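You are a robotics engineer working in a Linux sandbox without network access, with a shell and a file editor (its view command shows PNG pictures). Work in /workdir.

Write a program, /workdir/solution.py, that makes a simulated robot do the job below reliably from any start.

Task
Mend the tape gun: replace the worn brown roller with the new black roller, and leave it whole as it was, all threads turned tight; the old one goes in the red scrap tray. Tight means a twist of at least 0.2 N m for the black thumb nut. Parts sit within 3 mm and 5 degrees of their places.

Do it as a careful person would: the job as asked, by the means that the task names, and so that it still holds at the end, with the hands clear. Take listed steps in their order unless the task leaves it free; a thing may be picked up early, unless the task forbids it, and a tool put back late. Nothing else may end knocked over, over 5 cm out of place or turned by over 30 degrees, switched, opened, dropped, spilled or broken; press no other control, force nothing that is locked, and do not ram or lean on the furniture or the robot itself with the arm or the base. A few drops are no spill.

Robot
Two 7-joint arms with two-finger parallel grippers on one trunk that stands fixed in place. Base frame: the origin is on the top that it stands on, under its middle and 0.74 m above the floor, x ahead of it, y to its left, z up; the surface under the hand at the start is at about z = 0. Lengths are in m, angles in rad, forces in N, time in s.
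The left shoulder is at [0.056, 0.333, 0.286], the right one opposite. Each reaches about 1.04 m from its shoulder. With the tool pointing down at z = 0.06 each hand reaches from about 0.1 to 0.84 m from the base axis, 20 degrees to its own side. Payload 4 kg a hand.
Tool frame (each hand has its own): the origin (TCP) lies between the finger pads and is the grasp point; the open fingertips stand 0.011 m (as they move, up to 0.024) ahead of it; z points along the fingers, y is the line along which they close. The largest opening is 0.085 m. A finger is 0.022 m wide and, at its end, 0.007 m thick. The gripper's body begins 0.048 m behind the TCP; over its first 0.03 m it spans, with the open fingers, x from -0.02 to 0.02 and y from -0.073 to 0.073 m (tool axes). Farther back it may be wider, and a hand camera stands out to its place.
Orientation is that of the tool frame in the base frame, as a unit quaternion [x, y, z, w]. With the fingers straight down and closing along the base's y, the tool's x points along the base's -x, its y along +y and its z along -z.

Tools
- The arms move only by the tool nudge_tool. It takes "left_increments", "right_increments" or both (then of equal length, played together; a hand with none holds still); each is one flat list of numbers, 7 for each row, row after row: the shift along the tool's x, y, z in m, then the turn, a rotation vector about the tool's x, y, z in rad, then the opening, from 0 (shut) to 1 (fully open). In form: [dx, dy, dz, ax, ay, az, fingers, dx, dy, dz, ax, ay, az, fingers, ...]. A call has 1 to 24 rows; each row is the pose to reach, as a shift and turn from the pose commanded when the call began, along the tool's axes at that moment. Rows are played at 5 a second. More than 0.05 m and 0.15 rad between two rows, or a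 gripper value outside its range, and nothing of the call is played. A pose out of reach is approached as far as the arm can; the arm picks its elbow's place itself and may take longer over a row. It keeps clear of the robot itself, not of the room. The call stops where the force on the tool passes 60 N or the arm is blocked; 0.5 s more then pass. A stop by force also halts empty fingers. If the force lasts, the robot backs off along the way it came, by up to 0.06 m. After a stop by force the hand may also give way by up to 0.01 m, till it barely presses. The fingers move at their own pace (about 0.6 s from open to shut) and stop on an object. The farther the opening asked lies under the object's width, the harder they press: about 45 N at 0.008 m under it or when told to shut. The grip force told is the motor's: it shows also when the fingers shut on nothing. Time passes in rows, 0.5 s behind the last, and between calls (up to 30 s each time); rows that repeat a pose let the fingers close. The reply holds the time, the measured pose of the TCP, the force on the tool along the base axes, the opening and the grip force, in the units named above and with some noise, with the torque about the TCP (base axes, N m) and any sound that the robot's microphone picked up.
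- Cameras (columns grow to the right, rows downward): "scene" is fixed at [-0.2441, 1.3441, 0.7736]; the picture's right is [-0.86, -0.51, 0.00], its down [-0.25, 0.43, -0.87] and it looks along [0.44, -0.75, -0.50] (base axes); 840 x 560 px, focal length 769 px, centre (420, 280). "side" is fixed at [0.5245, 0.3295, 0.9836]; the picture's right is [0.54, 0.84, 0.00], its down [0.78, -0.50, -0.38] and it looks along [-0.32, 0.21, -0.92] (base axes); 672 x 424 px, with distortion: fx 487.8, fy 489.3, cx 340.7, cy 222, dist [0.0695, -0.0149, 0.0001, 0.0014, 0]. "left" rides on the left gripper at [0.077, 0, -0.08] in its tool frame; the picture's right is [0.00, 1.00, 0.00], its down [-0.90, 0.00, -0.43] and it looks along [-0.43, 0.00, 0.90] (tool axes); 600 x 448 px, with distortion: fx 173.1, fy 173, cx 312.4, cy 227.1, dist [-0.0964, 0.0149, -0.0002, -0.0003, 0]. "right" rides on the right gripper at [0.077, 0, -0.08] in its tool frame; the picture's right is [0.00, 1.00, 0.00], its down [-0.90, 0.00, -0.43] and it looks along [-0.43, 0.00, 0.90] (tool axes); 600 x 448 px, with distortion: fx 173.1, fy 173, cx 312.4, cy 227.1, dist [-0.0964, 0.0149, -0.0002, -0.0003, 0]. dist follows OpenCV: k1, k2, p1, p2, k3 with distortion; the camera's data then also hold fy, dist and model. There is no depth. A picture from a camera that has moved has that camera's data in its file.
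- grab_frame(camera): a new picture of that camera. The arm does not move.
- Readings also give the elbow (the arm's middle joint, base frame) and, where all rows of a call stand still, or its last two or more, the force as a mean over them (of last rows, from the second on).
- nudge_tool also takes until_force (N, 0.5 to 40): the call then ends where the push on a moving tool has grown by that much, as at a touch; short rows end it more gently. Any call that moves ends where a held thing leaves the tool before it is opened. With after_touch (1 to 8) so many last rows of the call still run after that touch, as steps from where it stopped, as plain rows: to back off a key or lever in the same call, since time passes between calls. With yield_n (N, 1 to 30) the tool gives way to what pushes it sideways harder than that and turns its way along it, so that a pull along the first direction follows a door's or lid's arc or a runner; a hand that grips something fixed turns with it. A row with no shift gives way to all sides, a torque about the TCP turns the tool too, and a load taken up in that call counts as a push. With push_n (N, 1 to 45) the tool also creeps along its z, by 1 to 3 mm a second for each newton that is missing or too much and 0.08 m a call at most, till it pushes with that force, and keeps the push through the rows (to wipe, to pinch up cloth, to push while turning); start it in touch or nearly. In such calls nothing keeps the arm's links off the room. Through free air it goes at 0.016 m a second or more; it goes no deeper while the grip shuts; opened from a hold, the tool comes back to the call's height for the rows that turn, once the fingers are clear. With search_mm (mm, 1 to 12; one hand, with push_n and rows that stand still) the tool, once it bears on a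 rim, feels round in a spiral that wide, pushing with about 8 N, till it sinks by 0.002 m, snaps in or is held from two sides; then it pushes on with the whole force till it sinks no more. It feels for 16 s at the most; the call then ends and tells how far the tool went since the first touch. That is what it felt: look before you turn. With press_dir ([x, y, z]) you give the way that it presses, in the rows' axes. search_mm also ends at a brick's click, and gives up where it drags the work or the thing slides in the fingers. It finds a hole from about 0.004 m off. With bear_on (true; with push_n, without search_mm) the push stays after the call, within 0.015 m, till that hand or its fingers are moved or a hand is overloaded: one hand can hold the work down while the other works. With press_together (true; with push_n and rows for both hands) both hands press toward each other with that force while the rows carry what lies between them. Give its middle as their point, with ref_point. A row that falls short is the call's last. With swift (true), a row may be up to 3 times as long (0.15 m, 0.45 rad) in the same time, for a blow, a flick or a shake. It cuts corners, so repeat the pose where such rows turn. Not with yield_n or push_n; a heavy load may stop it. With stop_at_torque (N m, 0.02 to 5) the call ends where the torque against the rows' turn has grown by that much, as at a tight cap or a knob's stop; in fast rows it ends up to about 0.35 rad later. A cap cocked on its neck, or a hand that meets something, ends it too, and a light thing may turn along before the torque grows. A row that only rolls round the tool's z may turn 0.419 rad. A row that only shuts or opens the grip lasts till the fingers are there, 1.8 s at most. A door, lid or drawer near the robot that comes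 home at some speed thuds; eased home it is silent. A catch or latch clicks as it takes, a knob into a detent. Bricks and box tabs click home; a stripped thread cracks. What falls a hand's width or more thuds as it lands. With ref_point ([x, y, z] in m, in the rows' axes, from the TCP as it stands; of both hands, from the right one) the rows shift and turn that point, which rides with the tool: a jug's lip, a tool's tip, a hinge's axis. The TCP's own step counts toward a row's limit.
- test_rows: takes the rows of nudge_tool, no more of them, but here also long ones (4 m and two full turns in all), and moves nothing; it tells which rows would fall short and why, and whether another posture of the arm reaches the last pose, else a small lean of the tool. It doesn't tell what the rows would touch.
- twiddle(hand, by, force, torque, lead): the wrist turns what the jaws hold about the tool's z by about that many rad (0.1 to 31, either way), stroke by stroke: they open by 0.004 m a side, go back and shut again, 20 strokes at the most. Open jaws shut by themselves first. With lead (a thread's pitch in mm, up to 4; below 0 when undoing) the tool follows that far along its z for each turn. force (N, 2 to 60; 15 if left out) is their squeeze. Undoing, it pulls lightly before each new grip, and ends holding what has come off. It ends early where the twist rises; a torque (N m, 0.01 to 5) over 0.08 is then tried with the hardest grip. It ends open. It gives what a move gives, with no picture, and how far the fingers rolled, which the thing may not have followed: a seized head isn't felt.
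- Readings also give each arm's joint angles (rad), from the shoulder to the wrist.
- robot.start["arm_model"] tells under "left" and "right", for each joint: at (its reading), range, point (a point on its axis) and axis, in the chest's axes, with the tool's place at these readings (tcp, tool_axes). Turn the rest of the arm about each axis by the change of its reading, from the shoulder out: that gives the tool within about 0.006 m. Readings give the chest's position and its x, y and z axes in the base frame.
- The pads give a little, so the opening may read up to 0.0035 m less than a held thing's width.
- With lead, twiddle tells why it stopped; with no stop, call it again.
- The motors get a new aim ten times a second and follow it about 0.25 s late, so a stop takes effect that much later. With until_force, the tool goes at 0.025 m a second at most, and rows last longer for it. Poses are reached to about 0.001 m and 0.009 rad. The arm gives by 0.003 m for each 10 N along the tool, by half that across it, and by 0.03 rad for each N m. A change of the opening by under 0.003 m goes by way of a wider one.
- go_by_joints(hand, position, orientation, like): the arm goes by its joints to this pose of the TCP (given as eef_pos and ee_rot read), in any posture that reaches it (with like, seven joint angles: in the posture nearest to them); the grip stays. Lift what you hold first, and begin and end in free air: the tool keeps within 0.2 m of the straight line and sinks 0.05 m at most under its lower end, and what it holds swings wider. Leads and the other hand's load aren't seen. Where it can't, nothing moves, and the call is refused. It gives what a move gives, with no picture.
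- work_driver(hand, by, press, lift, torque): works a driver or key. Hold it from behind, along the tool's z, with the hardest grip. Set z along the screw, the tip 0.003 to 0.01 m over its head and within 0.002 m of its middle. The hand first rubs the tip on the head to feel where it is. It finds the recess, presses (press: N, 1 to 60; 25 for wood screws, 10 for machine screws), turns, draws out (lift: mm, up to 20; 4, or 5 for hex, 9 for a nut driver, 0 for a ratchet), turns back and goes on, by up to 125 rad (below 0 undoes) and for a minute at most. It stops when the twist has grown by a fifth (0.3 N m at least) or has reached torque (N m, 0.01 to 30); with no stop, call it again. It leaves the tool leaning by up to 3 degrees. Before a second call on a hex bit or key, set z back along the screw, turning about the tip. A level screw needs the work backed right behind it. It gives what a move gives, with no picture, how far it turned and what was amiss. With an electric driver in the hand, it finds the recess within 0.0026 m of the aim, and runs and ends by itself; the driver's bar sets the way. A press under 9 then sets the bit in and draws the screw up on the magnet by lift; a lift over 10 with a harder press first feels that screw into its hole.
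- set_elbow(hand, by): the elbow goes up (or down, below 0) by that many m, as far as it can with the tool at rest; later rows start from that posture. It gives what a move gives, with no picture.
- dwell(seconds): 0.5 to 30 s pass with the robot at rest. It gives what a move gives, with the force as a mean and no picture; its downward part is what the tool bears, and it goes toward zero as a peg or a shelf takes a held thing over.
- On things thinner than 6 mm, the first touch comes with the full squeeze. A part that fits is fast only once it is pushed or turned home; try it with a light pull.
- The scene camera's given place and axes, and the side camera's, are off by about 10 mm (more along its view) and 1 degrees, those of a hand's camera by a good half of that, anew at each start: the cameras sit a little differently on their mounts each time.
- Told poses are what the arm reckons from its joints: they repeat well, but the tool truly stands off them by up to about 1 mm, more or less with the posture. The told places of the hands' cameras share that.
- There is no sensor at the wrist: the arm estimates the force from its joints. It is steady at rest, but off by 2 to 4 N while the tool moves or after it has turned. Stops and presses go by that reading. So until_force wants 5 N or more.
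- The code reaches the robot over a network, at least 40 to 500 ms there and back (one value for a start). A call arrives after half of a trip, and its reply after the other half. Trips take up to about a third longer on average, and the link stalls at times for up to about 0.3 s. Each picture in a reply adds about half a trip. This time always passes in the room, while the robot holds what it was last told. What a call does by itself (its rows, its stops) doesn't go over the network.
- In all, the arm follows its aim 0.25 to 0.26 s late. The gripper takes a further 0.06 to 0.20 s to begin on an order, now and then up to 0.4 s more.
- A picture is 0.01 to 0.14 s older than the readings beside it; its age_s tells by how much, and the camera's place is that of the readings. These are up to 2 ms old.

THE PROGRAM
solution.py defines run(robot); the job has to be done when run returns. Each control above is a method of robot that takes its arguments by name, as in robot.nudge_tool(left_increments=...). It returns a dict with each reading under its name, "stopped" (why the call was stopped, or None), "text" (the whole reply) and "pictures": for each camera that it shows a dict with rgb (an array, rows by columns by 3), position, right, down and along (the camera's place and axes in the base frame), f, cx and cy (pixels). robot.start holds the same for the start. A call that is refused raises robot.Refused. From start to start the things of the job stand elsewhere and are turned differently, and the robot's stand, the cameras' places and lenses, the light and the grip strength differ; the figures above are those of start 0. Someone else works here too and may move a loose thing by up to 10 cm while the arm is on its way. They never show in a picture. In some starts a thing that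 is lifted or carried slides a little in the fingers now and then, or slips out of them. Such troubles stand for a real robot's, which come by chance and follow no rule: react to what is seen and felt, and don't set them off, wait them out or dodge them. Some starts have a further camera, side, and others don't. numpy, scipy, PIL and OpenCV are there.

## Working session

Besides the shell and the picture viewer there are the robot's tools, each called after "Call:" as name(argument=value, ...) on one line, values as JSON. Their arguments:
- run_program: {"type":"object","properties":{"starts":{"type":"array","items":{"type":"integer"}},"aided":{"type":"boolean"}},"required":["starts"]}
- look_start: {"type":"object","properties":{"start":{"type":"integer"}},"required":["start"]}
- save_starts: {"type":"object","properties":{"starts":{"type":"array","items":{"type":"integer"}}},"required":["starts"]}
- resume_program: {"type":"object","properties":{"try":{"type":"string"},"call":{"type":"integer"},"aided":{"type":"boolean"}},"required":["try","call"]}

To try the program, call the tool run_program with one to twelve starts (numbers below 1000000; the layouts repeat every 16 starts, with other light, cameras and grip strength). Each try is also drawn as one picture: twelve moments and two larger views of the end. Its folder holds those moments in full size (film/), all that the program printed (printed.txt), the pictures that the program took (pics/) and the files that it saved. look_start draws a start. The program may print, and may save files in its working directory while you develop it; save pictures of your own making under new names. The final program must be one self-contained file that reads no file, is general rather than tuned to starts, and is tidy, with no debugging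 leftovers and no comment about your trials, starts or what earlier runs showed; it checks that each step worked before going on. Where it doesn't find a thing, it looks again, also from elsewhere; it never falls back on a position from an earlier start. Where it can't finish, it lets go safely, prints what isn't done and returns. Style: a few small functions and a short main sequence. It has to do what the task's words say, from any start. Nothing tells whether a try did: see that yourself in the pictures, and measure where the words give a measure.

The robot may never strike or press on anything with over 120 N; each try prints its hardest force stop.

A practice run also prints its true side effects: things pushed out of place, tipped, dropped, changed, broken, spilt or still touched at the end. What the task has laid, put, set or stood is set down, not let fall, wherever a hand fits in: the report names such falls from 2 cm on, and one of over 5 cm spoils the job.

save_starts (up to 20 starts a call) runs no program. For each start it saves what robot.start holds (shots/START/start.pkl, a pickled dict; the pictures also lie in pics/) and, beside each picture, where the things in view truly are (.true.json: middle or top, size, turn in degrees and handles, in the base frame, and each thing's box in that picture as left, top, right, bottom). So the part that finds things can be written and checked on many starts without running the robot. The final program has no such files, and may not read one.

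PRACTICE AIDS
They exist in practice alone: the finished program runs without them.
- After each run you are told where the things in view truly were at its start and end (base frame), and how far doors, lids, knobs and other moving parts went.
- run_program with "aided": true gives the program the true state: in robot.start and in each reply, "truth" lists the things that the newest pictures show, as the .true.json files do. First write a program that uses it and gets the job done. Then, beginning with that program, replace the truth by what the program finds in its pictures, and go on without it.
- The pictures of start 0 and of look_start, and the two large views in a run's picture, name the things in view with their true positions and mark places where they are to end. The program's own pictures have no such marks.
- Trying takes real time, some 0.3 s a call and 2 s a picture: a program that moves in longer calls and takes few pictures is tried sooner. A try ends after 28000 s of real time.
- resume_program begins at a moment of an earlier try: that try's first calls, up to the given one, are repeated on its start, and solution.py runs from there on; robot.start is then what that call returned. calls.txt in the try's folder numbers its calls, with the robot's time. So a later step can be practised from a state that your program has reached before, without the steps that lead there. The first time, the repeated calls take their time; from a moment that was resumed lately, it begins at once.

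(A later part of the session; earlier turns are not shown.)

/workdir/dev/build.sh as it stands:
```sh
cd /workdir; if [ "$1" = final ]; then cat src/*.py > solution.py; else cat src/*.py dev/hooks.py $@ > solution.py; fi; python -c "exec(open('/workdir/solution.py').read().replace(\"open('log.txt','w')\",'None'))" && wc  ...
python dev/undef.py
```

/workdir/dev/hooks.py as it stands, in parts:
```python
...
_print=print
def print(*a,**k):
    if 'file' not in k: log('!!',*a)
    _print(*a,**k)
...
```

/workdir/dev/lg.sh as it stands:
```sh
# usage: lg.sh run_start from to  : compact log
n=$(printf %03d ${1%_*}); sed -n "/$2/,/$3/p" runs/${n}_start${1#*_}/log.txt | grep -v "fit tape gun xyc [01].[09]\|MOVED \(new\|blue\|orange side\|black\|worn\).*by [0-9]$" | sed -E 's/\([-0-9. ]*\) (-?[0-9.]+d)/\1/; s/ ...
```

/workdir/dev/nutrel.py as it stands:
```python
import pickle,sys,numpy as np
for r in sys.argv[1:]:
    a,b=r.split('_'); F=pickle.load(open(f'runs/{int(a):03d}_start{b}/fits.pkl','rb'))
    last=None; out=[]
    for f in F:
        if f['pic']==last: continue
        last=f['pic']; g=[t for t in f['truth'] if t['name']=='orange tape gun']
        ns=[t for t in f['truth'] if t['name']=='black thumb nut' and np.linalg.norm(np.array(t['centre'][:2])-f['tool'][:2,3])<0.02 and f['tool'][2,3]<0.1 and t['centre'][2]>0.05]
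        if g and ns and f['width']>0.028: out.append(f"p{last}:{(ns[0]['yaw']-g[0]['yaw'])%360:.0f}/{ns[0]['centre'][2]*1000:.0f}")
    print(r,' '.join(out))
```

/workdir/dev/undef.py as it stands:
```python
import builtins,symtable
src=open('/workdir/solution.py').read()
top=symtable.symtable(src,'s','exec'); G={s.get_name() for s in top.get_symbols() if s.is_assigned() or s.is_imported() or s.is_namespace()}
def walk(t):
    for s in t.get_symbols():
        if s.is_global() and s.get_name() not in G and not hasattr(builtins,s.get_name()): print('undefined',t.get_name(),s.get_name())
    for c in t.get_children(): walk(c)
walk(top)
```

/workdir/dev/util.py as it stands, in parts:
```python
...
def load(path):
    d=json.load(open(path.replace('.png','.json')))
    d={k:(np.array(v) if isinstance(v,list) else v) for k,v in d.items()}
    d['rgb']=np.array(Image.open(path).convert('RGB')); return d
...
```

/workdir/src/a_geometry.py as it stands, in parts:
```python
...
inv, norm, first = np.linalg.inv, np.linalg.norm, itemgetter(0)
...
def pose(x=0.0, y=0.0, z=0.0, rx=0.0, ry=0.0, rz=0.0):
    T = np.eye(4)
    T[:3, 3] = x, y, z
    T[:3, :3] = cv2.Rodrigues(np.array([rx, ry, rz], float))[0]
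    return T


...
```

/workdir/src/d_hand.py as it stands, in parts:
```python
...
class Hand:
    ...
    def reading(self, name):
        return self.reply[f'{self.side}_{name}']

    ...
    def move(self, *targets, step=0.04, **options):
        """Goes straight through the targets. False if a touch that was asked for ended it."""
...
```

Call:
run_program(starts=[21,22,25,29,30,32,33,35,40,43,44,47], aided=true)

```text
start 21: the program ran to its end; ended at 1417 s after 997 calls; force stops 0; side effects: none; picture: runs/023_start21/film.png
truly, at the start (base frame, m): orange tape gun middle [0.234, 0.241, 0.036], turned 0.0 degrees; new black roller middle [0.343, 0.392, 0.023], turned -18.0 degrees; blue guard middle [0.161, 0.276, 0.029], turned 0.0 degrees; orange side cover middle [0.166, 0.27, 0.063], turned 0.0 degrees; black thumb nut middle [0.177, 0.312, 0.065], turned 0.0 degrees; black thumb nut middle [0.178, 0.228, 0.065], turned 0.0 degrees; worn brown roller middle [0.151, 0.268, 0.027], turned 0.0 degrees; red scrap tray top [0.179, 0.004, 0.004], turned -129.0 degrees; tape gun leaflet middle [0.493, 0.316, 0.133], turned -93.0 degrees; red scrap tray middle [0.179, 0.004, 0.011], turned -129.0 degrees; green spares tray middle [0.177, 0.462, 0.011], turned -64.0 degrees
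truly, at the end (base frame, m): orange tape gun middle [0.234, 0.241, 0.036], turned 0.0 degrees; new black roller middle [0.152, 0.269, 0.027], turned -14.0 degrees; blue guard middle [0.162, 0.277, 0.029], turned 0.0 degrees; orange side cover middle [0.167, 0.27, 0.063], turned 0.0 degrees; black thumb nut middle [0.178, 0.313, 0.065], turned -6.0 degrees; black thumb nut middle [0.178, 0.229, 0.065], turned 25.0 degrees; worn brown roller middle [0.181, 0.004, 0.027], turned -7.0 degrees; red scrap tray top [0.179, 0.004, 0.004], turned -129.0 degrees; tape gun leaflet middle [0.497, 0.315, 0.133], turned -92.0 degrees; green spares tray middle [0.177, 0.462, 0.011], turned -64.0 degrees; red scrap tray middle [0.179, 0.004, 0.011], turned -129.0 degrees
put_on: the new roller was not seen where it had been

start 22: the program ran to its end; ended at 690 s after 514 calls; force stops 0; side effects: none; picture: runs/023_start22/film.png
truly, at the start (base frame, m): orange tape gun middle [0.357, 0.168, 0.036], turned -37.0 degrees; new black roller middle [0.473, 0.466, 0.023], turned -71.0 degrees; blue guard middle [0.322, 0.24, 0.029], turned -37.0 degrees; orange side cover middle [0.322, 0.232, 0.063], turned -37.0 degrees; black thumb nut middle [0.356, 0.259, 0.065], turned -37.0 degrees; black thumb nut middle [0.305, 0.192, 0.065], turned -37.0 degrees; worn brown roller middle [0.308, 0.24, 0.027], turned -37.0 degrees; red scrap tray top [0.108, 0.095, 0.004], turned -159.0 degrees; tape gun leaflet middle [0.534, -0.021, 0.133], turned -133.0 degrees; green spares tray middle [0.507, 0.379, 0.011], turned -145.0 degrees; red scrap tray middle [0.108, 0.095, 0.011], turned -159.0 degrees
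truly, at the end (base frame, m): orange tape gun middle [0.394, 0.141, 0.036], turned -11.0 degrees; new black roller middle [0.319, 0.183, 0.027], turned -112.0 degrees; blue guard middle [0.331, 0.189, 0.029], turned -11.0 degrees; orange side cover middle [0.334, 0.182, 0.063], turned -11.0 degrees; black thumb nut middle [0.27, 0.12, 0.007], turned -96.0 degrees; black thumb nut middle [0.351, 0.3, 0.007], turned 101.0 degrees; worn brown roller middle [0.109, 0.094, 0.027], turned -54.0 degrees; red scrap tray top [0.108, 0.095, 0.004], turned -159.0 degrees; tape gun leaflet middle [0.534, -0.021, 0.133], turned -133.0 degrees; green spares tray middle [0.507, 0.379, 0.011], turned -145.0 degrees; red scrap tray middle [0.108, 0.095, 0.011], turned -159.0 degrees
unscrew: the tape gun was not seen where it had been
unscrew: the thumb nut is still fast on the gun
screw_on: the fingers met something at the thumb nut
screw_on: the fingers met something at the thumb nut
screw_on: the fingers met something at the thumb nut
screw_on: the fingers met something at the thumb nut
screw_on: the fingers met something at the thumb nut
screw_on: the fingers met something at the thumb nut
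Not done: screw on the thumb nut
Not done: screw on the thumb nut
Not done: tighten the thumb nut
Not done: tighten the thumb nut
Not done: put back the tape gun

start 25: the program ran to its end; ended at 1174 s after 953 calls; force stops 0; side effects: none; picture: runs/023_start25/film.png
truly, at the start (base frame, m): orange tape gun middle [0.214, 0.076, 0.036], turned -9.0 degrees; new black roller middle [0.188, 0.264, 0.023], turned 147.0 degrees; blue guard middle [0.148, 0.123, 0.029], turned -9.0 degrees; orange side cover middle [0.152, 0.115, 0.063], turned -9.0 degrees; black thumb nut middle [0.17, 0.155, 0.065], turned -9.0 degrees; black thumb nut middle [0.156, 0.072, 0.065], turned -9.0 degrees; worn brown roller middle [0.137, 0.116, 0.027], turned -9.0 degrees; red scrap tray top [0.292, -0.167, 0.004], turned -83.0 degrees; tape gun leaflet middle [0.486, 0.092, 0.133], turned -86.0 degrees; red scrap tray middle [0.292, -0.167, 0.011], turned -83.0 degrees; green spares tray middle [0.309, 0.297, 0.011], turned -89.0 degrees
truly, at the end (base frame, m): orange tape gun middle [0.215, 0.076, 0.036], turned -10.0 degrees; new black roller middle [0.138, 0.117, 0.027], turned 137.0 degrees; blue guard middle [0.149, 0.123, 0.029], turned -9.0 degrees; orange side cover middle [0.153, 0.116, 0.063], turned -10.0 degrees; black thumb nut middle [0.171, 0.155, 0.065], turned -25.0 degrees; black thumb nut middle [0.157, 0.073, 0.065], turned -29.0 degrees; worn brown roller middle [0.292, -0.165, 0.027], turned -37.0 degrees; red scrap tray top [0.292, -0.167, 0.004], turned -83.0 degrees; tape gun leaflet middle [0.486, 0.092, 0.133], turned -86.0 degrees; green spares tray middle [0.309, 0.297, 0.011], turned -89.0 degrees; red scrap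 tray middle [0.292, -0.167, 0.011], turned -83.0 degrees

start 29: the program ran to its end; ended at 1294 s after 985 calls; force stops 0; side effects: none; picture: runs/023_start29/film.png
truly, at the start (base frame, m): orange tape gun middle [0.285, 0.073, 0.036], turned -4.0 degrees; new black roller middle [0.323, 0.405, 0.023], turned -39.0 degrees; blue guard middle [0.216, 0.114, 0.029], turned -4.0 degrees; orange side cover middle [0.22, 0.107, 0.063], turned -4.0 degrees; black thumb nut middle [0.234, 0.148, 0.065], turned -4.0 degrees; black thumb nut middle [0.228, 0.064, 0.065], turned -4.0 degrees; worn brown roller middle [0.205, 0.106, 0.027], turned -4.0 degrees; red scrap tray top [0.291, -0.146, 0.004], turned -109.0 degrees; tape gun leaflet middle [0.563, 0.02, 0.133], turned -88.0 degrees; green spares tray middle [0.249, 0.274, 0.011], turned -87.0 degrees; red scrap tray middle [0.291, -0.146, 0.011], turned -109.0 degrees
truly, at the end (base frame, m): orange tape gun middle [0.285, 0.071, 0.036], turned -5.0 degrees; new black roller middle [0.206, 0.106, 0.027], turned -95.0 degrees; blue guard middle [0.217, 0.114, 0.029], turned -5.0 degrees; orange side cover middle [0.22, 0.106, 0.063], turned -5.0 degrees; black thumb nut middle [0.236, 0.147, 0.065], turned -22.0 degrees; black thumb nut middle [0.228, 0.064, 0.065], turned -25.0 degrees; worn brown roller middle [0.292, -0.148, 0.027], turned -3.0 degrees; red scrap tray top [0.291, -0.146, 0.004], turned -109.0 degrees; thermal printer middle [0.31, -0.475, 0.068], turned -90.0 degrees; green spares tray middle [0.249, 0.274, 0.011], turned -87.0 degrees; tape gun leaflet middle [0.563, 0.02, 0.133], turned -88.0 degrees; red scrap tray middle [0.291, -0.146, 0.011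], turned -109.0 degrees
put_on: the new roller was not seen where it had been

start 30: the program ran to its end; ended at 1733 s after 1080 calls; force stops 0; side effects: none; picture: runs/023_start30/film.png
truly, at the start (base frame, m): orange tape gun middle [0.22, 0.135, 0.036], turned 0.0 degrees; new black roller middle [0.157, 0.449, 0.023], turned -56.0 degrees; blue guard middle [0.148, 0.171, 0.029], turned 0.0 degrees; orange side cover middle [0.153, 0.164, 0.063], turned 0.0 degrees; black thumb nut middle [0.164, 0.206, 0.065], turned 0.0 degrees; black thumb nut middle [0.164, 0.122, 0.065], turned 0.0 degrees; worn brown roller middle [0.138, 0.162, 0.027], turned 0.0 degrees; red scrap tray top [0.241, -0.076, 0.004], turned -100.0 degrees; tape gun leaflet middle [0.505, 0.127, 0.133], turned -102.0 degrees; red scrap tray middle [0.241, -0.076, 0.011], turned -100.0 degrees; green spares tray middle [0.257, 0.366, 0.011], turned -96.0 degrees
truly, at the end (base frame, m): orange tape gun middle [0.22, 0.135, 0.036], turned -2.0 degrees; new black roller middle [0.139, 0.165, 0.027], turned 132.0 degrees; blue guard middle [0.15, 0.173, 0.029], turned -2.0 degrees; orange side cover middle [0.154, 0.166, 0.063], turned -2.0 degrees; black thumb nut middle [0.167, 0.208, 0.065], turned -16.0 degrees; black thumb nut middle [0.164, 0.124, 0.065], turned -24.0 degrees; worn brown roller middle [0.241, -0.084, 0.027], turned -5.0 degrees; red scrap tray top [0.24, -0.086, 0.004], turned -96.0 degrees; green spares tray middle [0.257, 0.366, 0.011], turned -96.0 degrees; tape gun leaflet middle [0.505, 0.127, 0.133], turned -102.0 degrees; red scrap tray middle [0.24, -0.086, 0.011], turned -96.0 degrees
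put_on: the new roller does not go onto its pins
put_on: the new roller does not go onto its pins

start 32: the program ran to its end; ended at 532 s after 309 calls; force stops 4, the hardest at 68 N; side effects: none; picture: runs/023_start32/film.png
truly, at the start (base frame, m): orange tape gun middle [0.279, 0.484, 0.036], turned 6.0 degrees; new black roller middle [0.384, 0.752, 0.023], turned -38.0 degrees; blue guard middle [0.203, 0.511, 0.029], turned 6.0 degrees; orange side cover middle [0.209, 0.505, 0.063], turned 6.0 degrees; black thumb nut middle [0.215, 0.548, 0.065], turned 6.0 degrees; black thumb nut middle [0.225, 0.465, 0.065], turned 6.0 degrees; worn brown roller middle [0.194, 0.502, 0.027], turned 6.0 degrees; red scrap tray top [0.256, 0.27, 0.004], turned -102.0 degrees; thermal printer middle [0.31, -0.075, 0.068], turned -90.0 degrees; tape gun leaflet middle [0.576, 0.409, 0.133], turned -105.0 degrees; green spares tray middle [0.245, 0.718, 0.011], turned -104.0 degrees; red scrap tray middle [0.256, 0.27, 0.011], turned -102.0 degrees; green plug middle [0.14, -0.161, 0.005], turned 0.0 degrees
truly, at the end (base frame, m): orange tape gun middle [0.304, 0.503, 0.036], turned 11.0 degrees; new black roller middle [0.384, 0.752, 0.023], turned -38.0 degrees; blue guard middle [0.226, 0.524, 0.029], turned 11.0 degrees; orange side cover middle [0.232, 0.518, 0.063], turned 11.0 degrees; black thumb nut middle [0.179, 0.523, 0.012], turned -83.0 degrees; black thumb nut middle [0.251, 0.479, 0.065], turned 11.0 degrees; worn brown roller middle [0.217, 0.513, 0.027], turned 11.0 degrees; red scrap tray top [0.256, 0.27, 0.004], turned -102.0 degrees; small computer middle [0.295, -0.4, 0.036], turned -90.0 degrees; green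 spares tray middle [0.245, 0.718, 0.011], turned -104.0 degrees; thermal printer middle [0.31, -0.075, 0.068], turned -90.0 degrees; red scrap tray middle [0.256, 0.27, 0.011], turned -102.0 degrees; postal scale middle [0.3, -0.565, 0.04], turned -90.0 degrees
unscrew: the thumb nut slipped out of the fingers
unscrew: the thumb nut was not seen where it had been
unscrew: the left hand did not get where it was sent
unscrew: the left hand did not get where it was sent
unscrew: the left hand did not get where it was sent
unscrew: the left hand did not get where it was sent
Not done: unscrew the thumb nut
Not done: unscrew the thumb nut
Not done: set aside the side cover
Not done: set aside the blue guard
Not done: scrap the worn roller
Not done: put on the new roller
Not done: put on the blue guard
Not done: put on the side cover
Not done: screw on the thumb nut
Not done: screw on the thumb nut
Not done: tighten the thumb nut
Not done: tighten the thumb nut
Not done: put back the tape gun

start 33: the program ran to its end; ended at 882 s after 686 calls; force stops 0; side effects: none; picture: runs/023_start33/film.png
truly, at the start (base frame, m): orange tape gun middle [0.335, 0.27, 0.036], turned 0.0 degrees; new black roller middle [0.278, 0.474, 0.027], turned -134.0 degrees; blue guard middle [0.263, 0.305, 0.029], turned 0.0 degrees; orange side cover middle [0.268, 0.299, 0.063], turned 0.0 degrees; black thumb nut middle [0.279, 0.341, 0.065], turned 0.0 degrees; black thumb nut middle [0.279, 0.257, 0.065], turned 0.0 degrees; worn brown roller middle [0.253, 0.297, 0.027], turned 0.0 degrees; red scrap tray top [0.211, 0.065, 0.004], turned -113.0 degrees; red scrap tray middle [0.211, 0.065, 0.011], turned -113.0 degrees; tape gun leaflet middle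 [0.561, 0.247, 0.133], turned -88.0 degrees; green spares tray middle [0.242, 0.485, 0.011], turned -72.0 degrees; thermal printer middle [0.31, -0.275, 0.068], turned -90.0 degrees
truly, at the end (base frame, m): orange tape gun middle [0.329, 0.276, 0.036], turned 7.0 degrees; new black roller middle [0.244, 0.293, 0.027], turned -143.0 degrees; blue guard middle [0.291, 0.228, 0.028], turned 17.0 degrees; orange side cover middle [0.329, 0.089, 0.008], turned 9.0 degrees; black thumb nut middle [0.287, 0.178, 0.007], turned -43.0 degrees; black thumb nut middle [0.19, 0.201, 0.007], turned -14.0 degrees; worn brown roller middle [0.212, 0.066, 0.027], turned 11.0 degrees; red scrap tray top [0.211, 0.065, 0.004], turned -113.0 degrees; tape gun leaflet middle [0.561, 0.247, 0.133], turned -88.0 degrees; red scrap tray middle [0.211, 0.065, 0.011], turned -113.0 degrees; green spares tray middle [0.242, 0.485, 0.011], turned -72.0 degrees
unscrew: the thumb nut slipped out of the fingers
set_aside: the side cover slipped out of the fingers
set_aside: the fingers met something at the side cover
set_aside: the fingers met something at the side cover
set_aside: the fingers met something at the side cover
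set_aside: the fingers met something at the side cover
set_aside: the blue guard slipped out of the fingers
put_on: the blue guard slipped out of the fingers
put_on: the blue guard is nowhere to be seen
put_on: the blue guard is nowhere to be seen
put_on: the blue guard is nowhere to be seen
put_on: the blue guard is nowhere to be seen
put_on: the blue guard is nowhere to be seen
Not done: put on the blue guard
Not done: put on the side cover
Not done: screw on the thumb nut
Not done: screw on the thumb nut
Not done: tighten the thumb nut
Not done: tighten the thumb nut
Not done: put back the tape gun

start 35: the program ran to its end; ended at 775 s after 524 calls; force stops 0; side effects: none; picture: runs/023_start35/film.png
truly, at the start (base frame, m): orange tape gun middle [0.283, 0.228, 0.036], turned -5.0 degrees; new black roller middle [0.275, 0.444, 0.023], turned -133.0 degrees; blue guard middle [0.214, 0.269, 0.029], turned -5.0 degrees; orange side cover middle [0.219, 0.262, 0.063], turned -5.0 degrees; black thumb nut middle [0.233, 0.303, 0.065], turned -5.0 degrees; black thumb nut middle [0.226, 0.219, 0.065], turned -5.0 degrees; worn brown roller middle [0.203, 0.261, 0.027], turned -5.0 degrees; red scrap tray top [0.195, 0.022, 0.004], turned -85.0 degrees; tape gun leaflet middle [0.523, 0.245, 0.133], turned -90.0 degrees; red scrap tray middle [0.195, 0.022, 0.011], turned -85.0 degrees; green spares tray middle [0.176, 0.444, 0.011], turned -102.0 degrees; thermal printer middle [0.26, -0.325, 0.068], turned -90.0 degrees
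truly, at the end (base frame, m): orange tape gun middle [0.276, 0.204, 0.036], turned -5.0 degrees; new black roller middle [0.275, 0.444, 0.023], turned -133.0 degrees; blue guard middle [0.231, 0.168, 0.028], turned -1.0 degrees; orange side cover middle [0.009, 0.142, 0.008], turned -5.0 degrees; black thumb nut middle [0.101, 0.141, 0.007], turned -27.0 degrees; black thumb nut middle [0.31, 0.049, 0.007], turned 100.0 degrees; worn brown roller middle [0.196, 0.238, 0.027], turned -4.0 degrees; red scrap tray top [0.195, 0.022, 0.004], turned -85.0 degrees; tape gun leaflet middle [0.523, 0.245, 0.133], turned -90.0 degrees; red scrap tray middle [0.195, 0.022, 0.011], turned -85.0 degrees; green spares tray middle [0.176, 0.444, 0.011], turned -102.0 degrees
unscrew: the thumb nut slipped out of the fingers
unscrew: the thumb nut slipped out of the fingers
set_aside: the blue guard slipped out of the fingers
set_aside: the blue guard is nowhere to be seen
set_aside: the blue guard is nowhere to be seen
set_aside: the blue guard is nowhere to be seen
set_aside: the blue guard is nowhere to be seen
set_aside: the blue guard is nowhere to be seen
Not done: set aside the blue guard
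Not done: scrap the worn roller
Not done: put on the new roller
Not done: put on the blue guard
Not done: put on the side cover
Not done: screw on the thumb nut
Not done: screw on the thumb nut
Not done: tighten the thumb nut
Not done: tighten the thumb nut
Not done: put back the tape gun

start 40: the program ran to its end; ended at 684 s after 554 calls; force stops 0; side effects: none; picture: runs/023_start40/film.png
truly, at the start (base frame, m): orange tape gun middle [0.247, 0.275, 0.036], turned 1.0 degrees; new black roller middle [0.268, 0.464, 0.027], turned 70.0 degrees; blue guard middle [0.174, 0.31, 0.029], turned 1.0 degrees; orange side cover middle [0.179, 0.303, 0.063], turned 1.0 degrees; black thumb nut middle [0.19, 0.346, 0.065], turned 1.0 degrees; black thumb nut middle [0.191, 0.262, 0.065], turned 1.0 degrees; worn brown roller middle [0.164, 0.301, 0.027], turned 1.0 degrees; red scrap tray top [0.214, 0.063, 0.004], turned -105.0 degrees; red scrap tray middle [0.214, 0.063, 0.011], turned -105.0 degrees; green spares tray middle [0.25, 0.492, 0.011], turned -105.0 degrees; thermal printer middle [0.31, -0.275, 0.068], turned -90.0 degrees; tape gun leaflet middle [0.575, 0.356, 0.133], turned -86.0 degrees
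truly, at the end (base frame, m): orange tape gun middle [0.289, 0.283, 0.036], turned 7.0 degrees; new black roller middle [0.268, 0.464, 0.027], turned 70.0 degrees; blue guard middle [0.222, 0.237, 0.028], turned -31.0 degrees; orange side cover middle [0.32, 0.1, 0.008], turned 7.0 degrees; black thumb nut middle [0.192, 0.202, 0.007], turned 63.0 degrees; black thumb nut middle [0.121, 0.152, 0.007], turned -104.0 degrees; worn brown roller middle [0.204, 0.299, 0.027], turned 7.0 degrees; red scrap tray top [0.214, 0.063, 0.004], turned -105.0 degrees; red scrap tray middle [0.214, 0.063, 0.011], turned -105.0 degrees; green spares tray middle [0.25, 0.492, 0.011], turned -105.0 degrees; tape gun leaflet middle [0.575, 0.356, 0.133], turned -86.0 degrees
unscrew: the thumb nut slipped out of the fingers
unscrew: the thumb nut slipped out of the fingers
set_aside: the side cover slipped out of the fingers
set_aside: the blue guard slipped out of the fingers
set_aside: the fingers met something at the blue guard
set_aside: the fingers met something at the blue guard
set_aside: the fingers met something at the blue guard
set_aside: the fingers met something at the blue guard
set_aside: the fingers met something at the blue guard
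Not done: set aside the blue guard
Not done: scrap the worn roller
Not done: put on the new roller
Not done: put on the blue guard
Not done: put on the side cover
Not done: screw on the thumb nut
Not done: screw on the thumb nut
Not done: tighten the thumb nut
Not done: tighten the thumb nut
Not done: put back the tape gun

start 43: the program ran to its end; ended at 832 s after 685 calls; force stops 0; side effects: none; picture: runs/023_start43/film.png
truly, at the start (base frame, m): orange tape gun middle [0.269, 0.093, 0.036], turned -1.0 degrees; new black roller middle [0.189, 0.244, 0.023], turned -141.0 degrees; blue guard middle [0.197, 0.129, 0.029], turned -1.0 degrees; orange side cover middle [0.202, 0.123, 0.063], turned -1.0 degrees; black thumb nut middle [0.213, 0.165, 0.065], turned -1.0 degrees; black thumb nut middle [0.212, 0.081, 0.065], turned -1.0 degrees; worn brown roller middle [0.187, 0.121, 0.027], turned -1.0 degrees; red scrap tray top [0.288, -0.147, 0.004], turned -58.0 degrees; tape gun leaflet middle [0.591, 0.179, 0.133], turned -79.0 degrees; red scrap tray middle [0.288, -0.147, 0.011], turned -58.0 degrees; green spares tray middle [0.307, 0.295, 0.011], turned -98.0 degrees
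truly, at the end (base frame, m): orange tape gun middle [0.268, 0.097, 0.036], turned 16.0 degrees; new black roller middle [0.182, 0.101, 0.027], turned 121.0 degrees; blue guard middle [0.206, -0.011, 0.025], turned 16.0 degrees; orange side cover middle [0.129, -0.072, 0.008], turned 15.0 degrees; black thumb nut middle [0.153, 0.012, 0.007], turned 53.0 degrees; black thumb nut middle [0.098, 0.067, 0.007], turned -142.0 degrees; worn brown roller middle [0.289, -0.146, 0.027], turned -11.0 degrees; red scrap tray top [0.288, -0.147, 0.004], turned -58.0 degrees; green spares tray middle [0.307, 0.295, 0.011], turned -98.0 degrees; red scrap tray middle [0.288, -0.147, 0.011], turned -58.0 degrees; tape gun leaflet middle [0.591, 0.179, 0.133], turned -79.0 degrees
unscrew: the thumb nut slipped out of the fingers
unscrew: the thumb nut slipped out of the fingers
set_aside: the side cover slipped out of the fingers
set_aside: the blue guard slipped out of the fingers
put_on: the new roller slipped out of the fingers
put_on: the fingers met something at the blue guard
put_on: the blue guard slipped out of the fingers
put_on: the blue guard is nowhere to be seen
put_on: the blue guard is nowhere to be seen
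put_on: the blue guard is nowhere to be seen
put_on: the blue guard is nowhere to be seen
Not done: put on the blue guard
Not done: put on the side cover
Not done: screw on the thumb nut
Not done: screw on the thumb nut
Not done: tighten the thumb nut
Not done: tighten the thumb nut
Not done: put back the tape gun

start 44: the program ran to its end; ended at 430 s after 266 calls; force stops 0; side effects: none; picture: runs/023_start44/film.png
truly, at the start (base frame, m): orange tape gun middle [0.312, 0.21, 0.036], turned -52.0 degrees; new black roller middle [0.335, 0.397, 0.023], turned 65.0 degrees; blue guard middle [0.296, 0.289, 0.029], turned -52.0 degrees; orange side cover middle [0.294, 0.281, 0.063], turned -52.0 degrees; black thumb nut middle [0.334, 0.298, 0.065], turned -52.0 degrees; black thumb nut middle [0.268, 0.247, 0.065], turned -52.0 degrees; worn brown roller middle [0.284, 0.292, 0.027], turned -52.0 degrees; red scrap tray top [0.138, 0.087, 0.004], turned -111.0 degrees; green spares tray middle [0.478, 0.371, 0.011], turned -151.0 degrees; tape gun leaflet middle [0.566, 0.05, 0.133], turned -153.0 degrees; red scrap tray middle [0.138, 0.087, 0.011], turned -111.0 degrees
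truly, at the end (base frame, m): orange tape gun middle [0.318, 0.208, 0.036], turned -49.0 degrees; new black roller middle [0.338, 0.395, 0.023], turned 65.0 degrees; blue guard middle [0.298, 0.286, 0.029], turned -50.0 degrees; orange side cover middle [0.296, 0.278, 0.063], turned -49.0 degrees; black thumb nut middle [0.26, 0.274, 0.011], turned -149.0 degrees; black thumb nut middle [0.272, 0.242, 0.065], turned -49.0 degrees; worn brown roller middle [0.285, 0.288, 0.027], turned -49.0 degrees; red scrap tray top [0.138, 0.087, 0.004], turned -111.0 degrees; tape gun leaflet middle [0.566, 0.05, 0.133], turned -153.0 degrees; red scrap tray middle [0.138, 0.087, 0.011], turned -111.0 degrees; green spares tray middle [0.478, 0.371, 0.011], turned -151.0 degrees
unscrew: the thumb nut slipped out of the fingers
unscrew: the fingers did not close on the thumb nut
unscrew: the fingers did not close on the thumb nut
unscrew: the fingers did not close on the thumb nut
unscrew: the fingers did not close on the thumb nut
unscrew: the fingers did not close on the thumb nut
Not done: unscrew the thumb nut
Not done: unscrew the thumb nut
Not done: set aside the side cover
Not done: set aside the blue guard
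Not done: scrap the worn roller
Not done: put on the new roller
Not done: put on the blue guard
Not done: put on the side cover
Not done: screw on the thumb nut
Not done: screw on the thumb nut
Not done: tighten the thumb nut
Not done: tighten the thumb nut
Not done: put back the tape gun

start 47: the program ran to its end; ended at 357 s after 257 calls; force stops 0; side effects: none; picture: runs/023_start47/film.png
truly, at the start (base frame, m): orange tape gun middle [0.311, 0.188, 0.036], turned 4.0 degrees; new black roller middle [0.405, 0.431, 0.023], turned 70.0 degrees; blue guard middle [0.236, 0.218, 0.029], turned 4.0 degrees; orange side cover middle [0.242, 0.212, 0.063], turned 4.0 degrees; black thumb nut middle [0.25, 0.255, 0.065], turned 4.0 degrees; black thumb nut middle [0.256, 0.171, 0.065], turned 4.0 degrees; worn brown roller middle [0.227, 0.209, 0.027], turned 4.0 degrees; red scrap tray top [0.232, -0.037, 0.004], turned -108.0 degrees; tape gun leaflet middle [0.555, 0.146, 0.133], turned -93.0 degrees; red scrap tray middle [0.232, -0.037, 0.011], turned -108.0 degrees; green spares tray middle [0.233, 0.396, 0.011], turned -98.0 degrees
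truly, at the end (base frame, m): orange tape gun middle [0.315, 0.185, 0.036], turned 18.0 degrees; new black roller middle [0.405, 0.431, 0.023], turned 70.0 degrees; blue guard middle [0.236, 0.198, 0.029], turned 18.0 degrees; orange side cover middle [0.243, 0.193, 0.063], turned 18.0 degrees; black thumb nut middle [0.24, 0.163, 0.011], turned -84.0 degrees; black thumb nut middle [0.266, 0.156, 0.065], turned 18.0 degrees; worn brown roller middle [0.229, 0.186, 0.027], turned 18.0 degrees; red scrap tray top [0.232, -0.037, 0.004], turned -108.0 degrees; tape gun leaflet middle [0.555, 0.146, 0.133], turned -93.0 degrees; green spares tray middle [0.233, 0.396, 0.011], turned -98.0 degrees; red scrap tray middle [0.232, -0.037, 0.011], turned -108.0 degrees
unscrew: the thumb nut slipped out of the fingers
unscrew: the thumb nut was not seen where it had been
unscrew: the thumb nut was not seen where it had been
unscrew: the thumb nut was not seen where it had been
unscrew: the thumb nut was not seen where it had been
unscrew: the fingers did not close on the thumb nut
Not done: unscrew the thumb nut
Not done: unscrew the thumb nut
Not done: set aside the side cover
Not done: set aside the blue guard
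Not done: scrap the worn roller
Not done: put on the new roller
Not done: put on the blue guard
Not done: put on the side cover
Not done: screw on the thumb nut
Not done: screw on the thumb nut
Not done: tighten the thumb nut
Not done: tighten the thumb nut
Not done: put back the tape gun
```

```bash
cd /workdir; for s in 22 33 43 40 32; do echo == $s; grep -B1 "met something\|did not get" runs/023_start$s/log.txt | grep call | sed -E 's/ +/ /g; s/the commanded pose.*//' | cut -c1-230 | head -4; done; echo; grep -v PRESS runs/023_start22/log.txt | grep -B14 -A1 "gun was not seen" | sed -E 's/tilt 0.0 //; s/ +/ /g' | cut -c1-140; python dev/nutrel.py 23_22 23_21 | cut -c1-900
```

```text
== 22
[467 641s] call {'until_force': 8} (269.9 120.1 30.6) F [-1.8, 0.0, 1.5] T 0.08 w 0.0348 0.2 STOP 
[476 650s] call {'until_force': 8} (270.8 119.7 30.9) F [0.8, 1.5, 2.0] T -0.09 w 0.0348 0.2 STOP 
[485 659s] call {'until_force': 8} (271.2 120.1 31.4) F [-1.7, -0.1, 0.3] T -0.04 w 0.0348 0.5 STOP 
[494 668s] call {'until_force': 8} (271.0 120.0 30.7) F [-0.7, 0.4, 1.9] T 0.02 w 0.0348 0.5 STOP 
== 33
[358 506s] call {'until_force': 8} (226.8 264.7 67.6) F [-1.1, -1.3, 3.3] T -0.06 w 0.0192 0.1 STOP 
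[376 527s] call {'until_force': 8} (221.3 258.3 36.1) F [1.8, 0.0, 1.2] T -0.11 w 0.0189 0.1 STOP 
[394 549s] call {'until_force': 8} (220.8 259.6 34.7) F [-0.2, -0.4, 0.8] T 0.01 w 0.0189 0.0 STOP 
[412 572s] call {'until_force': 8} (221.2 260.6 35.1) F [0.4, -0.7, -0.1] T -0.01 w 0.0189 0.0 STOP 
== 43
[581 724s] call {'until_force': 8} (230.8 -22.6 69.4) F [0.8, 0.8, -1.0] T -0.18 w 0.0517 0.1 STOP 
== 40
[480 617s] call {'until_force': 8} (217.9 227.5 84.7) F [-1.9, -1.0, 0.2] T -0.05 w 0.0515 0.0 STOP 
[498 633s] call {'until_force': 8} (217.1 227.5 84.8) F [-0.5, -2.8, 0.3] T 0.03 w 0.0515 0.0 STOP 
[516 648s] call {'until_force': 8} (217.4 228.7 85.0) F [1.3, 0.6, 0.2] T -0.16 w 0.0515 0.4 STOP 
[534 664s] call {'until_force': 8} (218.1 228.4 84.8) F [0.3, 1.2, 1.5] T 0.03 w 0.0515 0.6 STOP 
== 32
[241 426s] call {} (656.1 452.4 204.4) F [-5.0, -1.5, 1.9] T -0.14 w 0.0372 0.2 STOP ['stops so far: 1, the hardest at 63 N', 'stopped in row 17 (left hand): the force on the tool passed its limit at 63 N (the readings are from af
[263 460s] call {} (656.9 453.7 204.4) F [-5.4, -1.6, 1.5] T -0.16 w 0.036 0.0 STOP ['stops so far: 2, the hardest at 64 N', 'stopped in row 17 (left hand): the force on the tool passed its limit at 64 N (the readings are from aft
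[285 493s] call {} (656.9 455.4 203.0) F [-3.2, -3.0, 1.8] T -0.18 w 0.0365 0.1 STOP ['stops so far: 3, the hardest at 66 N', 'stopped in row 17 (left hand): the force on the tool passed its limit at 66 N (the readings are from af
[307 527s] call {} (658.5 455.8 203.7) F [-4.1, -0.8, 2.1] T -0.04 w 0.0352 0.5 STOP ['stops so far: 4, the hardest at 68 N', 'stopped in row 17 (left hand): the force on the tool passed its limit at 68 N (the readings are from af

[216 322s] p73 fit tape gun xyc 1.00 (327.4 219.9 0.0) -24.4d err (0.5 0.2 0.0) true -24d 0 
[219 327s] p74 fit tape gun xyc 0.94 (328.2 219.0 0.0) -23.8d err (-0.3 -0.3 0.0) true -24d 0 
[222 332s] p75 fit tape gun xyc 0.99 (326.8 219.6 0.0) -23.7d err (-0.6 0.4 0.0) true -23d 0 
[225 337s] p76 fit tape gun xyc 0.98 (327.3 217.4 0.0) -22.7d err (-0.1 -0.0 0.0) true -22d 0 
[226 342s] MOVED orange tape gun [0.391, 0.142, 0.036] -13.0 0 by 35
[226 342s] MOVED blue guard [0.328, 0.192, 0.029] -13.0 0 by 40
[226 342s] MOVED orange side cover [0.332, 0.184, 0.063] -13.0 1 by 40
[226 342s] MOVED black thumb nut [0.333, 0.142, 0.069] -122.0 0 by 42
[226 342s] MOVED worn brown roller [0.316, 0.186, 0.027] -13.0 0 by 41
[228 346s] p77 fit tape gun xyc 0.10 (331.8 213.8 0.0) -24.3d err (-20.1 23.1 0.0) true -12d 0 
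[234 353s] p79 fit tape gun xyc 0.95 (343.7 182.1 0.0) -12.2d err (1.4 0.8 0.0) true -12d 0 
[234 353s] p79 fit tape gun xyc 0.94 (343.7 182.1 0.0) -12.2d err (1.3 0.8 0.0) true -12d 0 
[234 353s] p79 fit tape gun xyc 0.94 (343.7 182.1 0.0) -12.2d err (1.4 0.8 0.0) true -12d 0 
[234 353s] p79 fit tape gun xyc 0.94 (343.6 182.0 0.0) -12.2d err (1.3 0.8 0.0) true -12d 0 
[234 353s] !! unscrew: the tape gun was not seen where it had been
[237 362s] p80 fit tape gun xyc 0.91 (343.5 181.1 0.0) -12.3d err (1.1 -0.3 0.0) true -12d 0 
23_22 p22:71/66 p23:157/66 p24:247/66 p25:337/66 p26:67/67 p27:157/67 p28:248/67 p29:337/67 p30:67/68 p31:158/68 p32:247/68 p33:337/68 p34:67/69 p35:157/69 p36:245/69 p37:336/69 p38:67/70 p39:158/70 p40:247/70 p41:338/70 p42:66/71 p43:157/71 p44:247/71 p45:337/71 p62:74/66 p63:157/66 p64:248/66 p65:338/66 p66:67/67 p67:157/67 p68:246/67 p69:336/67 p70:66/68 p71:156/68 p72:246/68 p73:337/68 p74:67/69 p75:156/69 p76:246/69 p82:338/69 p83:68/70 p84:158/70 p85:248/70 p86:338/70 p87:68/71 p88:158/71 p89:247/71
23_21 p28:71/66 p29:158/66 p30:247/66 p31:337/66 p32:66/67 p33:157/67 p34:247/67 p35:337/67 p36:67/68 p37:157/68 p38:247/68 p39:337/68 p40:66/69 p41:156/69 p42:246/69 p43:337/69 p44:66/70 p45:158/70 p46:247/70 p47:338/70 p48:68/71 p49:157/71 p50:247/71 p51:338/71 p68:71/66 p69:159/66 p70:247/66 p71:337/66 p72:67/67 p73:157/67 p74:247/67 p75:337/67 p76:67/68 p77:157/68 p78:247/68 p79:337/68 p80:67/69 p81:158/69 p82:247/69 p83:336/69 p84:67/70 p85:157/70 p86:247/70 p87:338/70 p88:67/71 p89:157/71 p90:247/71 p91:337/71 p160:294/71 p161:204/71 p162:114/71 p163:24/70 p164:293/70 p165:204/70 p166:114/70 p167:23/69 p168:293/69 p169:203/69 p170:114/69 p171:23/68 p172:293/68 p173:203/68 p174:113/68 p175:23/67 p176:294/67 p177:202/67 p178:113/67 p179:113/67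 p187:338/71 p188:248/71 p189:157/71 p190:67/70 p191:337/70 p192:247/70 p193:157/70 p194:66/69 p195:336/69 p196:248/69 p197:158/69 p198:66/68 p
```

```bash
cd /workdir; W=210 sh dev/lg.sh 23_30 "STEP put_on new" "STEP put_on blue" | grep -v "fit new roller xyc\? 0.[0-6]" | sed -E "s/\['stopped in row.*//" | head -70
```

```text
[384 693s] STEP put_on new roller rt 1355
[397 713s] p124 fit new roller xy 0.75 0.0d err (-214.0 -515.0 0.0) true -56d 0 
[397 713s] p124 fit new roller xy 0.90 0.0d err (1.3 1.2 0.0) true -56d 0 
[398 713s] test right hand would fall short: row 6, 7, 8 (row 6: the arm would meet the other arm; short by 0.138 m and 0.646 rad; another posture
[399 713s] test right hand would fall short: row 6, 7, 8 (row 6: the arm would meet the other arm; short by 0.128 m and 0.698 rad; another posture
[400 713s] test right hand would fall short: row 6, 7, 8 (row 6: the arm would meet the other arm; short by 0.115 m and 0.698 rad; another posture
[404 722s] p125 fit new roller xy 0.98 0.0d err (0.6 1.1 0.0) true -56d 0 
[406 724s] p126 fit new roller xy 0.81 0.0d err (0.0 0.9 0.0) true -56d 0 
[409 729s] TAKE 0.0d err (1.0 0.9 0.0) true -56d 0 tool (161.8 444.5 48.4) h -45 lean -24 w 0.0275 g 29.8
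[410 734s] CARRY new roller 1 goals -> 115.3d tilt 0.3 err (0.2 -1.7 2.8) true 56d 1 h 70 lean -24
[411 734s] p127 fit new roller xzb 0.41 115.4d tilt 4.6 err (0.6 -0.4 1.6) true 56d 1 
[411 734s] p127 fit new roller xzb 0.94 115.3d tilt 0.4 err (-0.4 -3.2 -2.7) true 56d 1 
[413 737s] p128 fit new roller xzb 0.97 115.6d tilt 0.6 err (-0.6 -2.1 -2.1) true 57d 1 
[416 742s] call {'until_force': 5} (137.1 137.7 110.9) F [-0.5, -1.2, 1.0] T 0.15 w 0.0272 29.8 STOP 
[417 760s] call {'push_n': 8, 'search_mm': 3} (140.7 138.4 110.8) F [-0.1, 0.0, 7.6] T -0.14 w 0.0272 29.0 ['the right tool went since the first touch: [0.0035, 0.0004, 0.0]']
[417 760s] FEED False 114.4d tilt 0.3 err (0.5 -2.7 -2.2) true 55d 1 tool (140.7 138.4 110.8) h 69 lean -24 w 0.0272 g 29.0
[430 782s] CARRY new roller 4 goals -> -169.7d err (3.3 -1.5 -0.6) true 131d 4 h 145 lean -24
[431 782s] p132 fit new roller xzb 0.91 -169.7d tilt 3.9 err (3.9 -1.9 -2.4) true 131d 4 
[434 790s] call {'until_force': 5} (334.1 264.1 52.3) F [0.3, -0.2, 2.1] T -0.14 w 0.0272 29.5 STOP 
[437 794s] p133 fit new roller xy 0.85 -169.6d err (1.3 0.4 -0.0) true 131d 0 
[437 794s] !! put_on: the new roller does not go onto its pins
[442 801s] p134 fit new roller xy 0.93 -169.6d err (0.4 0.3 -0.0) true 131d 0 
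[444 803s] p135 fit new roller xy 1.00 -169.6d err (0.7 0.2 -0.0) true 131d 0 
[447 808s] TAKE -169.6d err (0.7 0.2 -0.0) true 131d 0 tool (337.4 261.0 51.0) h 55 lean -0 w 0.0272 g 29.1
[448 812s] CARRY new roller 1 goals -> -154.5d tilt 0.4 err (0.6 0.9 -0.4) true 146d 0 h 70 lean 0
[449 812s] p136 fit new roller xzb 1.00 -154.5d tilt 0.7 err (0.1 -1.4 -2.0) true 146d 0 
[451 815s] p137 fit new roller xzb 0.87 -155.0d tilt 0.9 err (1.0 -1.3 -2.4) true 145d 1 
[454 821s] call {'until_force': 5} (132.6 133.9 110.8) F [-1.1, 0.1, 0.9] T 0.03 w 0.0272 30.0 STOP 
[454 821s] FEED True -155.0d tilt 0.2 err (0.2 -1.3 -3.1) true 145d 0 tool (132.6 133.9 110.8) h 70 lean -0 w 0.0272 g 30.0
[455 821s] p138 fit new roller xzb 1.00 -155.0d tilt 0.3 err (0.0 -1.7 -3.1) true 145d 0 
[456 823s] call {'until_force': 6} (132.5 133.7 110.8) F [0.5, -0.6, 0.3] T -0.13 w 0.0272 29.5 STOP 
[457 823s] p139 fit new roller xzb 1.00 -155.0d tilt 0.2 err (-0.1 -1.9 -3.3) true 145d 1 
[458 825s] call {'until_force': 10} (132.5 133.8 110.8) F [-0.5, -0.9, -0.4] T -0.11 w 0.0272 29.5 STOP 
[459 825s] p140 fit new roller xzb 1.00 -155.0d tilt 0.2 err (-0.0 -1.7 -3.3) true 145d 1 
[460 828s] call {'until_force': 15} (132.4 133.9 110.8) F [-0.6, 0.1, 0.5] T 0.07 w 0.0272 29.8 STOP 
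[460 828s] SLIDE_HOME False -155.0d tilt 0.2 err (0.9 -1.6 -3.3) true 145d 1 tool (132.4 133.9 110.8) h 70 lean -1 w 0.0272 g 29.8
[473 849s] CARRY new roller 4 goals -> -170.2d tilt 0.2 err (0.6 -1.8 -2.0) true 130d 0 h 55 lean -0
[474 849s] p144 fit new roller xzb 0.94 -170.2d tilt 0.6 err (0.4 -2.0 -1.9) true 130d 0 
[480 860s] p145 fit new roller xy 0.96 -170.1d err (1.3 0.3 0.0) true 130d 0 
[480 860s] !! put_on: the new roller does not go onto its pins
[485 866s] p146 fit new roller xy 0.93 -170.1d err (0.9 0.1 0.0) true 130d 0 
[487 868s] p147 fit new roller xy 0.99 -170.1d err (1.1 0.1 0.0) true 130d 0 
[490 873s] TAKE -170.1d err (1.1 0.1 0.0) true 129d 0 tool (341.1 262.0 50.1) h 55 lean 0 w 0.0272 g 30.2
[491 877s] CARRY new roller 1 goals -> -154.8d tilt 0.5 err (1.3 0.5 -0.1) true 145d 0 h 70 lean -0
[492 877s] p148 fit new roller xzb 1.00 -154.8d tilt 1.1 err (-0.0 -0.3 -1.7) true 145d 1 
[494 880s] p149 fit new roller xzb 1.00 -155.4d tilt 0.9 err (0.5 -1.4 -3.2) true 144d 1 
[497 885s] call {'until_force': 5} (132.3 134.1 110.0) F [1.1, -1.0, 1.3] T -0.13 w 0.0272 30.5 STOP 
[498 893s] call {'push_n': 8, 'search_mm': 3} (132.9 130.8 53.9) F [-0.6, 0.2, 0.7] T -0.16 w 0.0272 30.2 STOP ['the right tool went since the first touch: [0.0003, -0.0035, -0.0559]', 'stopped in row 2 (right 
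[498 893s] FEED True -155.4d tilt 0.4 err (0.1 -0.7 -2.8) true 144d 0 tool (132.9 130.8 53.9) h 70 lean 0 w 0.0272 g 30.2
[499 893s] p150 fit new roller xzb 1.00 -155.4d tilt 0.4 err (-0.0 -1.1 -3.1) true 144d 0 
[499 893s] p150 fit tape gun xyc 0.81 9.9d err (0.9 1.2 0.0) true 11d 0 
[500 895s] SLIDE_HOME True -155.4d tilt 0.4 err (-0.1 -1.0 -3.4) true 144d 0 tool (132.8 130.9 55.6) h 70 lean 0 w 0.0272 g 30.2
[503 898s] p151 fit new roller xyz 0.99 10.1d err (0.3 1.0 -1.6) true 145d 0 
[503 898s] STEP put_on blue guard rt 1597
```

```bash
cd /workdir; sed -n '220,229p' runs/023_start22/calls.txt; python - <<'EOF'
import glob,re
# long small moves in all runs: begin_stroke calls lasting long
for d in sorted(glob.glob('runs/02[13]_start*')):
    L=[l.split() for l in open(d+'/calls.txt') if l[0].isdigit()]
    t=[float(l[1]) for l in L]; n=[l[3] for l in L]
    odd=[(L[i][0],round(t[i]-t[i-1],1)) for i in range(4,len(L)-2) if n[i-1]=='grab_frame' and n[i]==n[i+1]=='nudge_tool' and n[i+2]=='grab_frame' and n[i-4]=='grab_frame' and n[i-2]==n[i-3]=='nudge_tool' and t[i]-t[i-1]>2.2]
    if odd: print(d,odd)
EOF
cat > dev/x2.py <<'EOF'

def run(robot):
    h=Hand(robot,'left'); h.opening=0.039; T=h.pose
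    _print(robot.start['text'])
    for j in robot.start['arm_model']['left']['joints'] if 'arm_model' in robot.start and 'joints' in robot.start['arm_model']['left'] else []: _print(j['range'])
    for k in range(2):
        h.move(T@pose(x=0.0005,rz=-0.02*k-0.02)); _print(h.reply['t'],h.reading('joint angles'),h.reading('elbow'),h.reading('eef_pos'),[l for l in h.reply['text'].split('\n') if not l.startswith(('left_','right_','chest'))])
EOF
sh dev/build.sh dev/x2.py; cat > dev/hold.py <<'EOF'
import pickle,sys,glob,numpy as np
O={'thumb nut':('black thumb nut',(0,0,6.5)),'side cover':('orange side cover',(-11,0,8)),'blue guard':('blue guard',(-16.1,6.5,25.2)),'worn roller':('worn brown roller',(0,0,23)),'new roller':('new black roller',(0,0,23))}
for d in sorted(glob.glob(sys.argv[1])):
    F=pickle.load(open(d+'/fits.pkl','rb')); out={}
    for f in F:
        if f['name'] in O and f['spread'][1]==0 and f['share']>0.55:
            n,o=O[f['name']]; c=f['T']@np.r_[np.array(o)/1000,1]; ts=[t for t in f['truth'] if t['name']==n]
            if not ts: continue
            t=min(ts,key=lambda t:np.linalg.norm(c[:3]-t['centre'])); I=np.linalg.inv(f['tool'])
            out.setdefault(f['name'],[]).append((I@(c-np.r_[t['centre'],1]))[:3]*1000)
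    print(d[5:],' '.join(f"{k.split()[-1][:3] if 'roller' not in k else k[:3]} {np.mean(v,0)[0]:.1f},{np.mean(v,0)[2]:.1f}" for k,v in out.items()))
EOF
python dev/hold.py 'runs/02[13]_start*'
```

```text
220 327.9 s nudge_tool
221 331.7 s nudge_tool
222 331.8 s grab_frame
223 332.6 s nudge_tool
224 336.6 s nudge_tool
225 336.7 s grab_frame
226 342.0 s nudge_tool
227 345.8 s nudge_tool
228 345.9 s grab_frame
229 346.1 s test_rows
runs/023_start22 [('226', 5.3)]
1237 solution.py
021_start17 nut 0.2,-0.3 cov 0.0,1.3 gua 1.3,-2.1 wor 0.3,1.5 new -0.4,0.7
021_start19 nut -0.6,0.7 cov -0.7,1.3 gua 0.4,-0.9 wor -1.3,1.4 new -2.8,3.1
021_start20 nut -0.1,0.6 cov 1.2,1.1 gua 1.0,-0.1 wor -1.1,-0.1 new 0.3,1.7
021_start21 
021_start22 nut -0.7,0.2 cov -0.8,1.2
021_start23 nut 0.4,-0.0 cov 0.8,-0.5 gua -0.1,-1.0 wor 0.2,-0.1 new 0.9,0.0
021_start25 nut -0.4,0.2 cov 1.1,0.7
021_start26 nut -0.3,0.1 cov 0.2,1.5 gua 0.8,-0.9 wor -0.3,0.1 new -1.2,1.7
021_start27 nut -0.5,0.5 cov -0.3,0.9 gua 0.7,-0.6 wor -0.4,2.0 new -2.3,2.4
021_start29 nut -1.2,0.5 cov 0.1,-0.6
021_start30 nut 0.3,0.7 cov -0.2,0.9 gua 0.1,0.6 wor -0.9,2.1
021_start31 nut -1.5,0.9 cov -0.3,0.6 gua -0.9,1.1 wor -2.0,2.4 new -3.0,3.5
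023_start21 nut -1.1,-0.0 cov -1.1,0.5 gua -0.6,1.1 wor -0.3,-0.2 new -1.8,0.8
023_start22 nut -0.3,0.2 cov -0.6,1.5 gua 0.9,-0.8 wor 0.3,0.8 new -1.1,2.1
023_start25 nut 0.0,0.3 cov 0.4,1.1 gua 1.4,-1.2 wor -0.1,1.4 new -0.7,1.6
023_start29 nut -0.9,0.7 cov 0.1,0.1 gua 0.3,-0.7 wor -2.2,1.8 new -1.7,2.0
023_start30 nut -0.3,1.1 cov 0.5,0.5 gua 0.8,-0.2 wor -0.3,1.9 new -1.4,2.9
023_start32 
023_start33 nut -0.4,-1.1 cov -0.5,1.6 gua 0.0,-1.1 wor -1.2,0.3 new 0.0,-0.5
023_start35 nut -0.3,0.4 cov -0.6,-0.2
023_start40 nut -1.6,0.1 cov -1.2,-0.1
023_start43 nut 1.1,-2.4 cov -0.2,0.6 gua -0.3,0.3 wor -0.3,1.6 new -2.7,2.7
023_start44 
023_start47 
```

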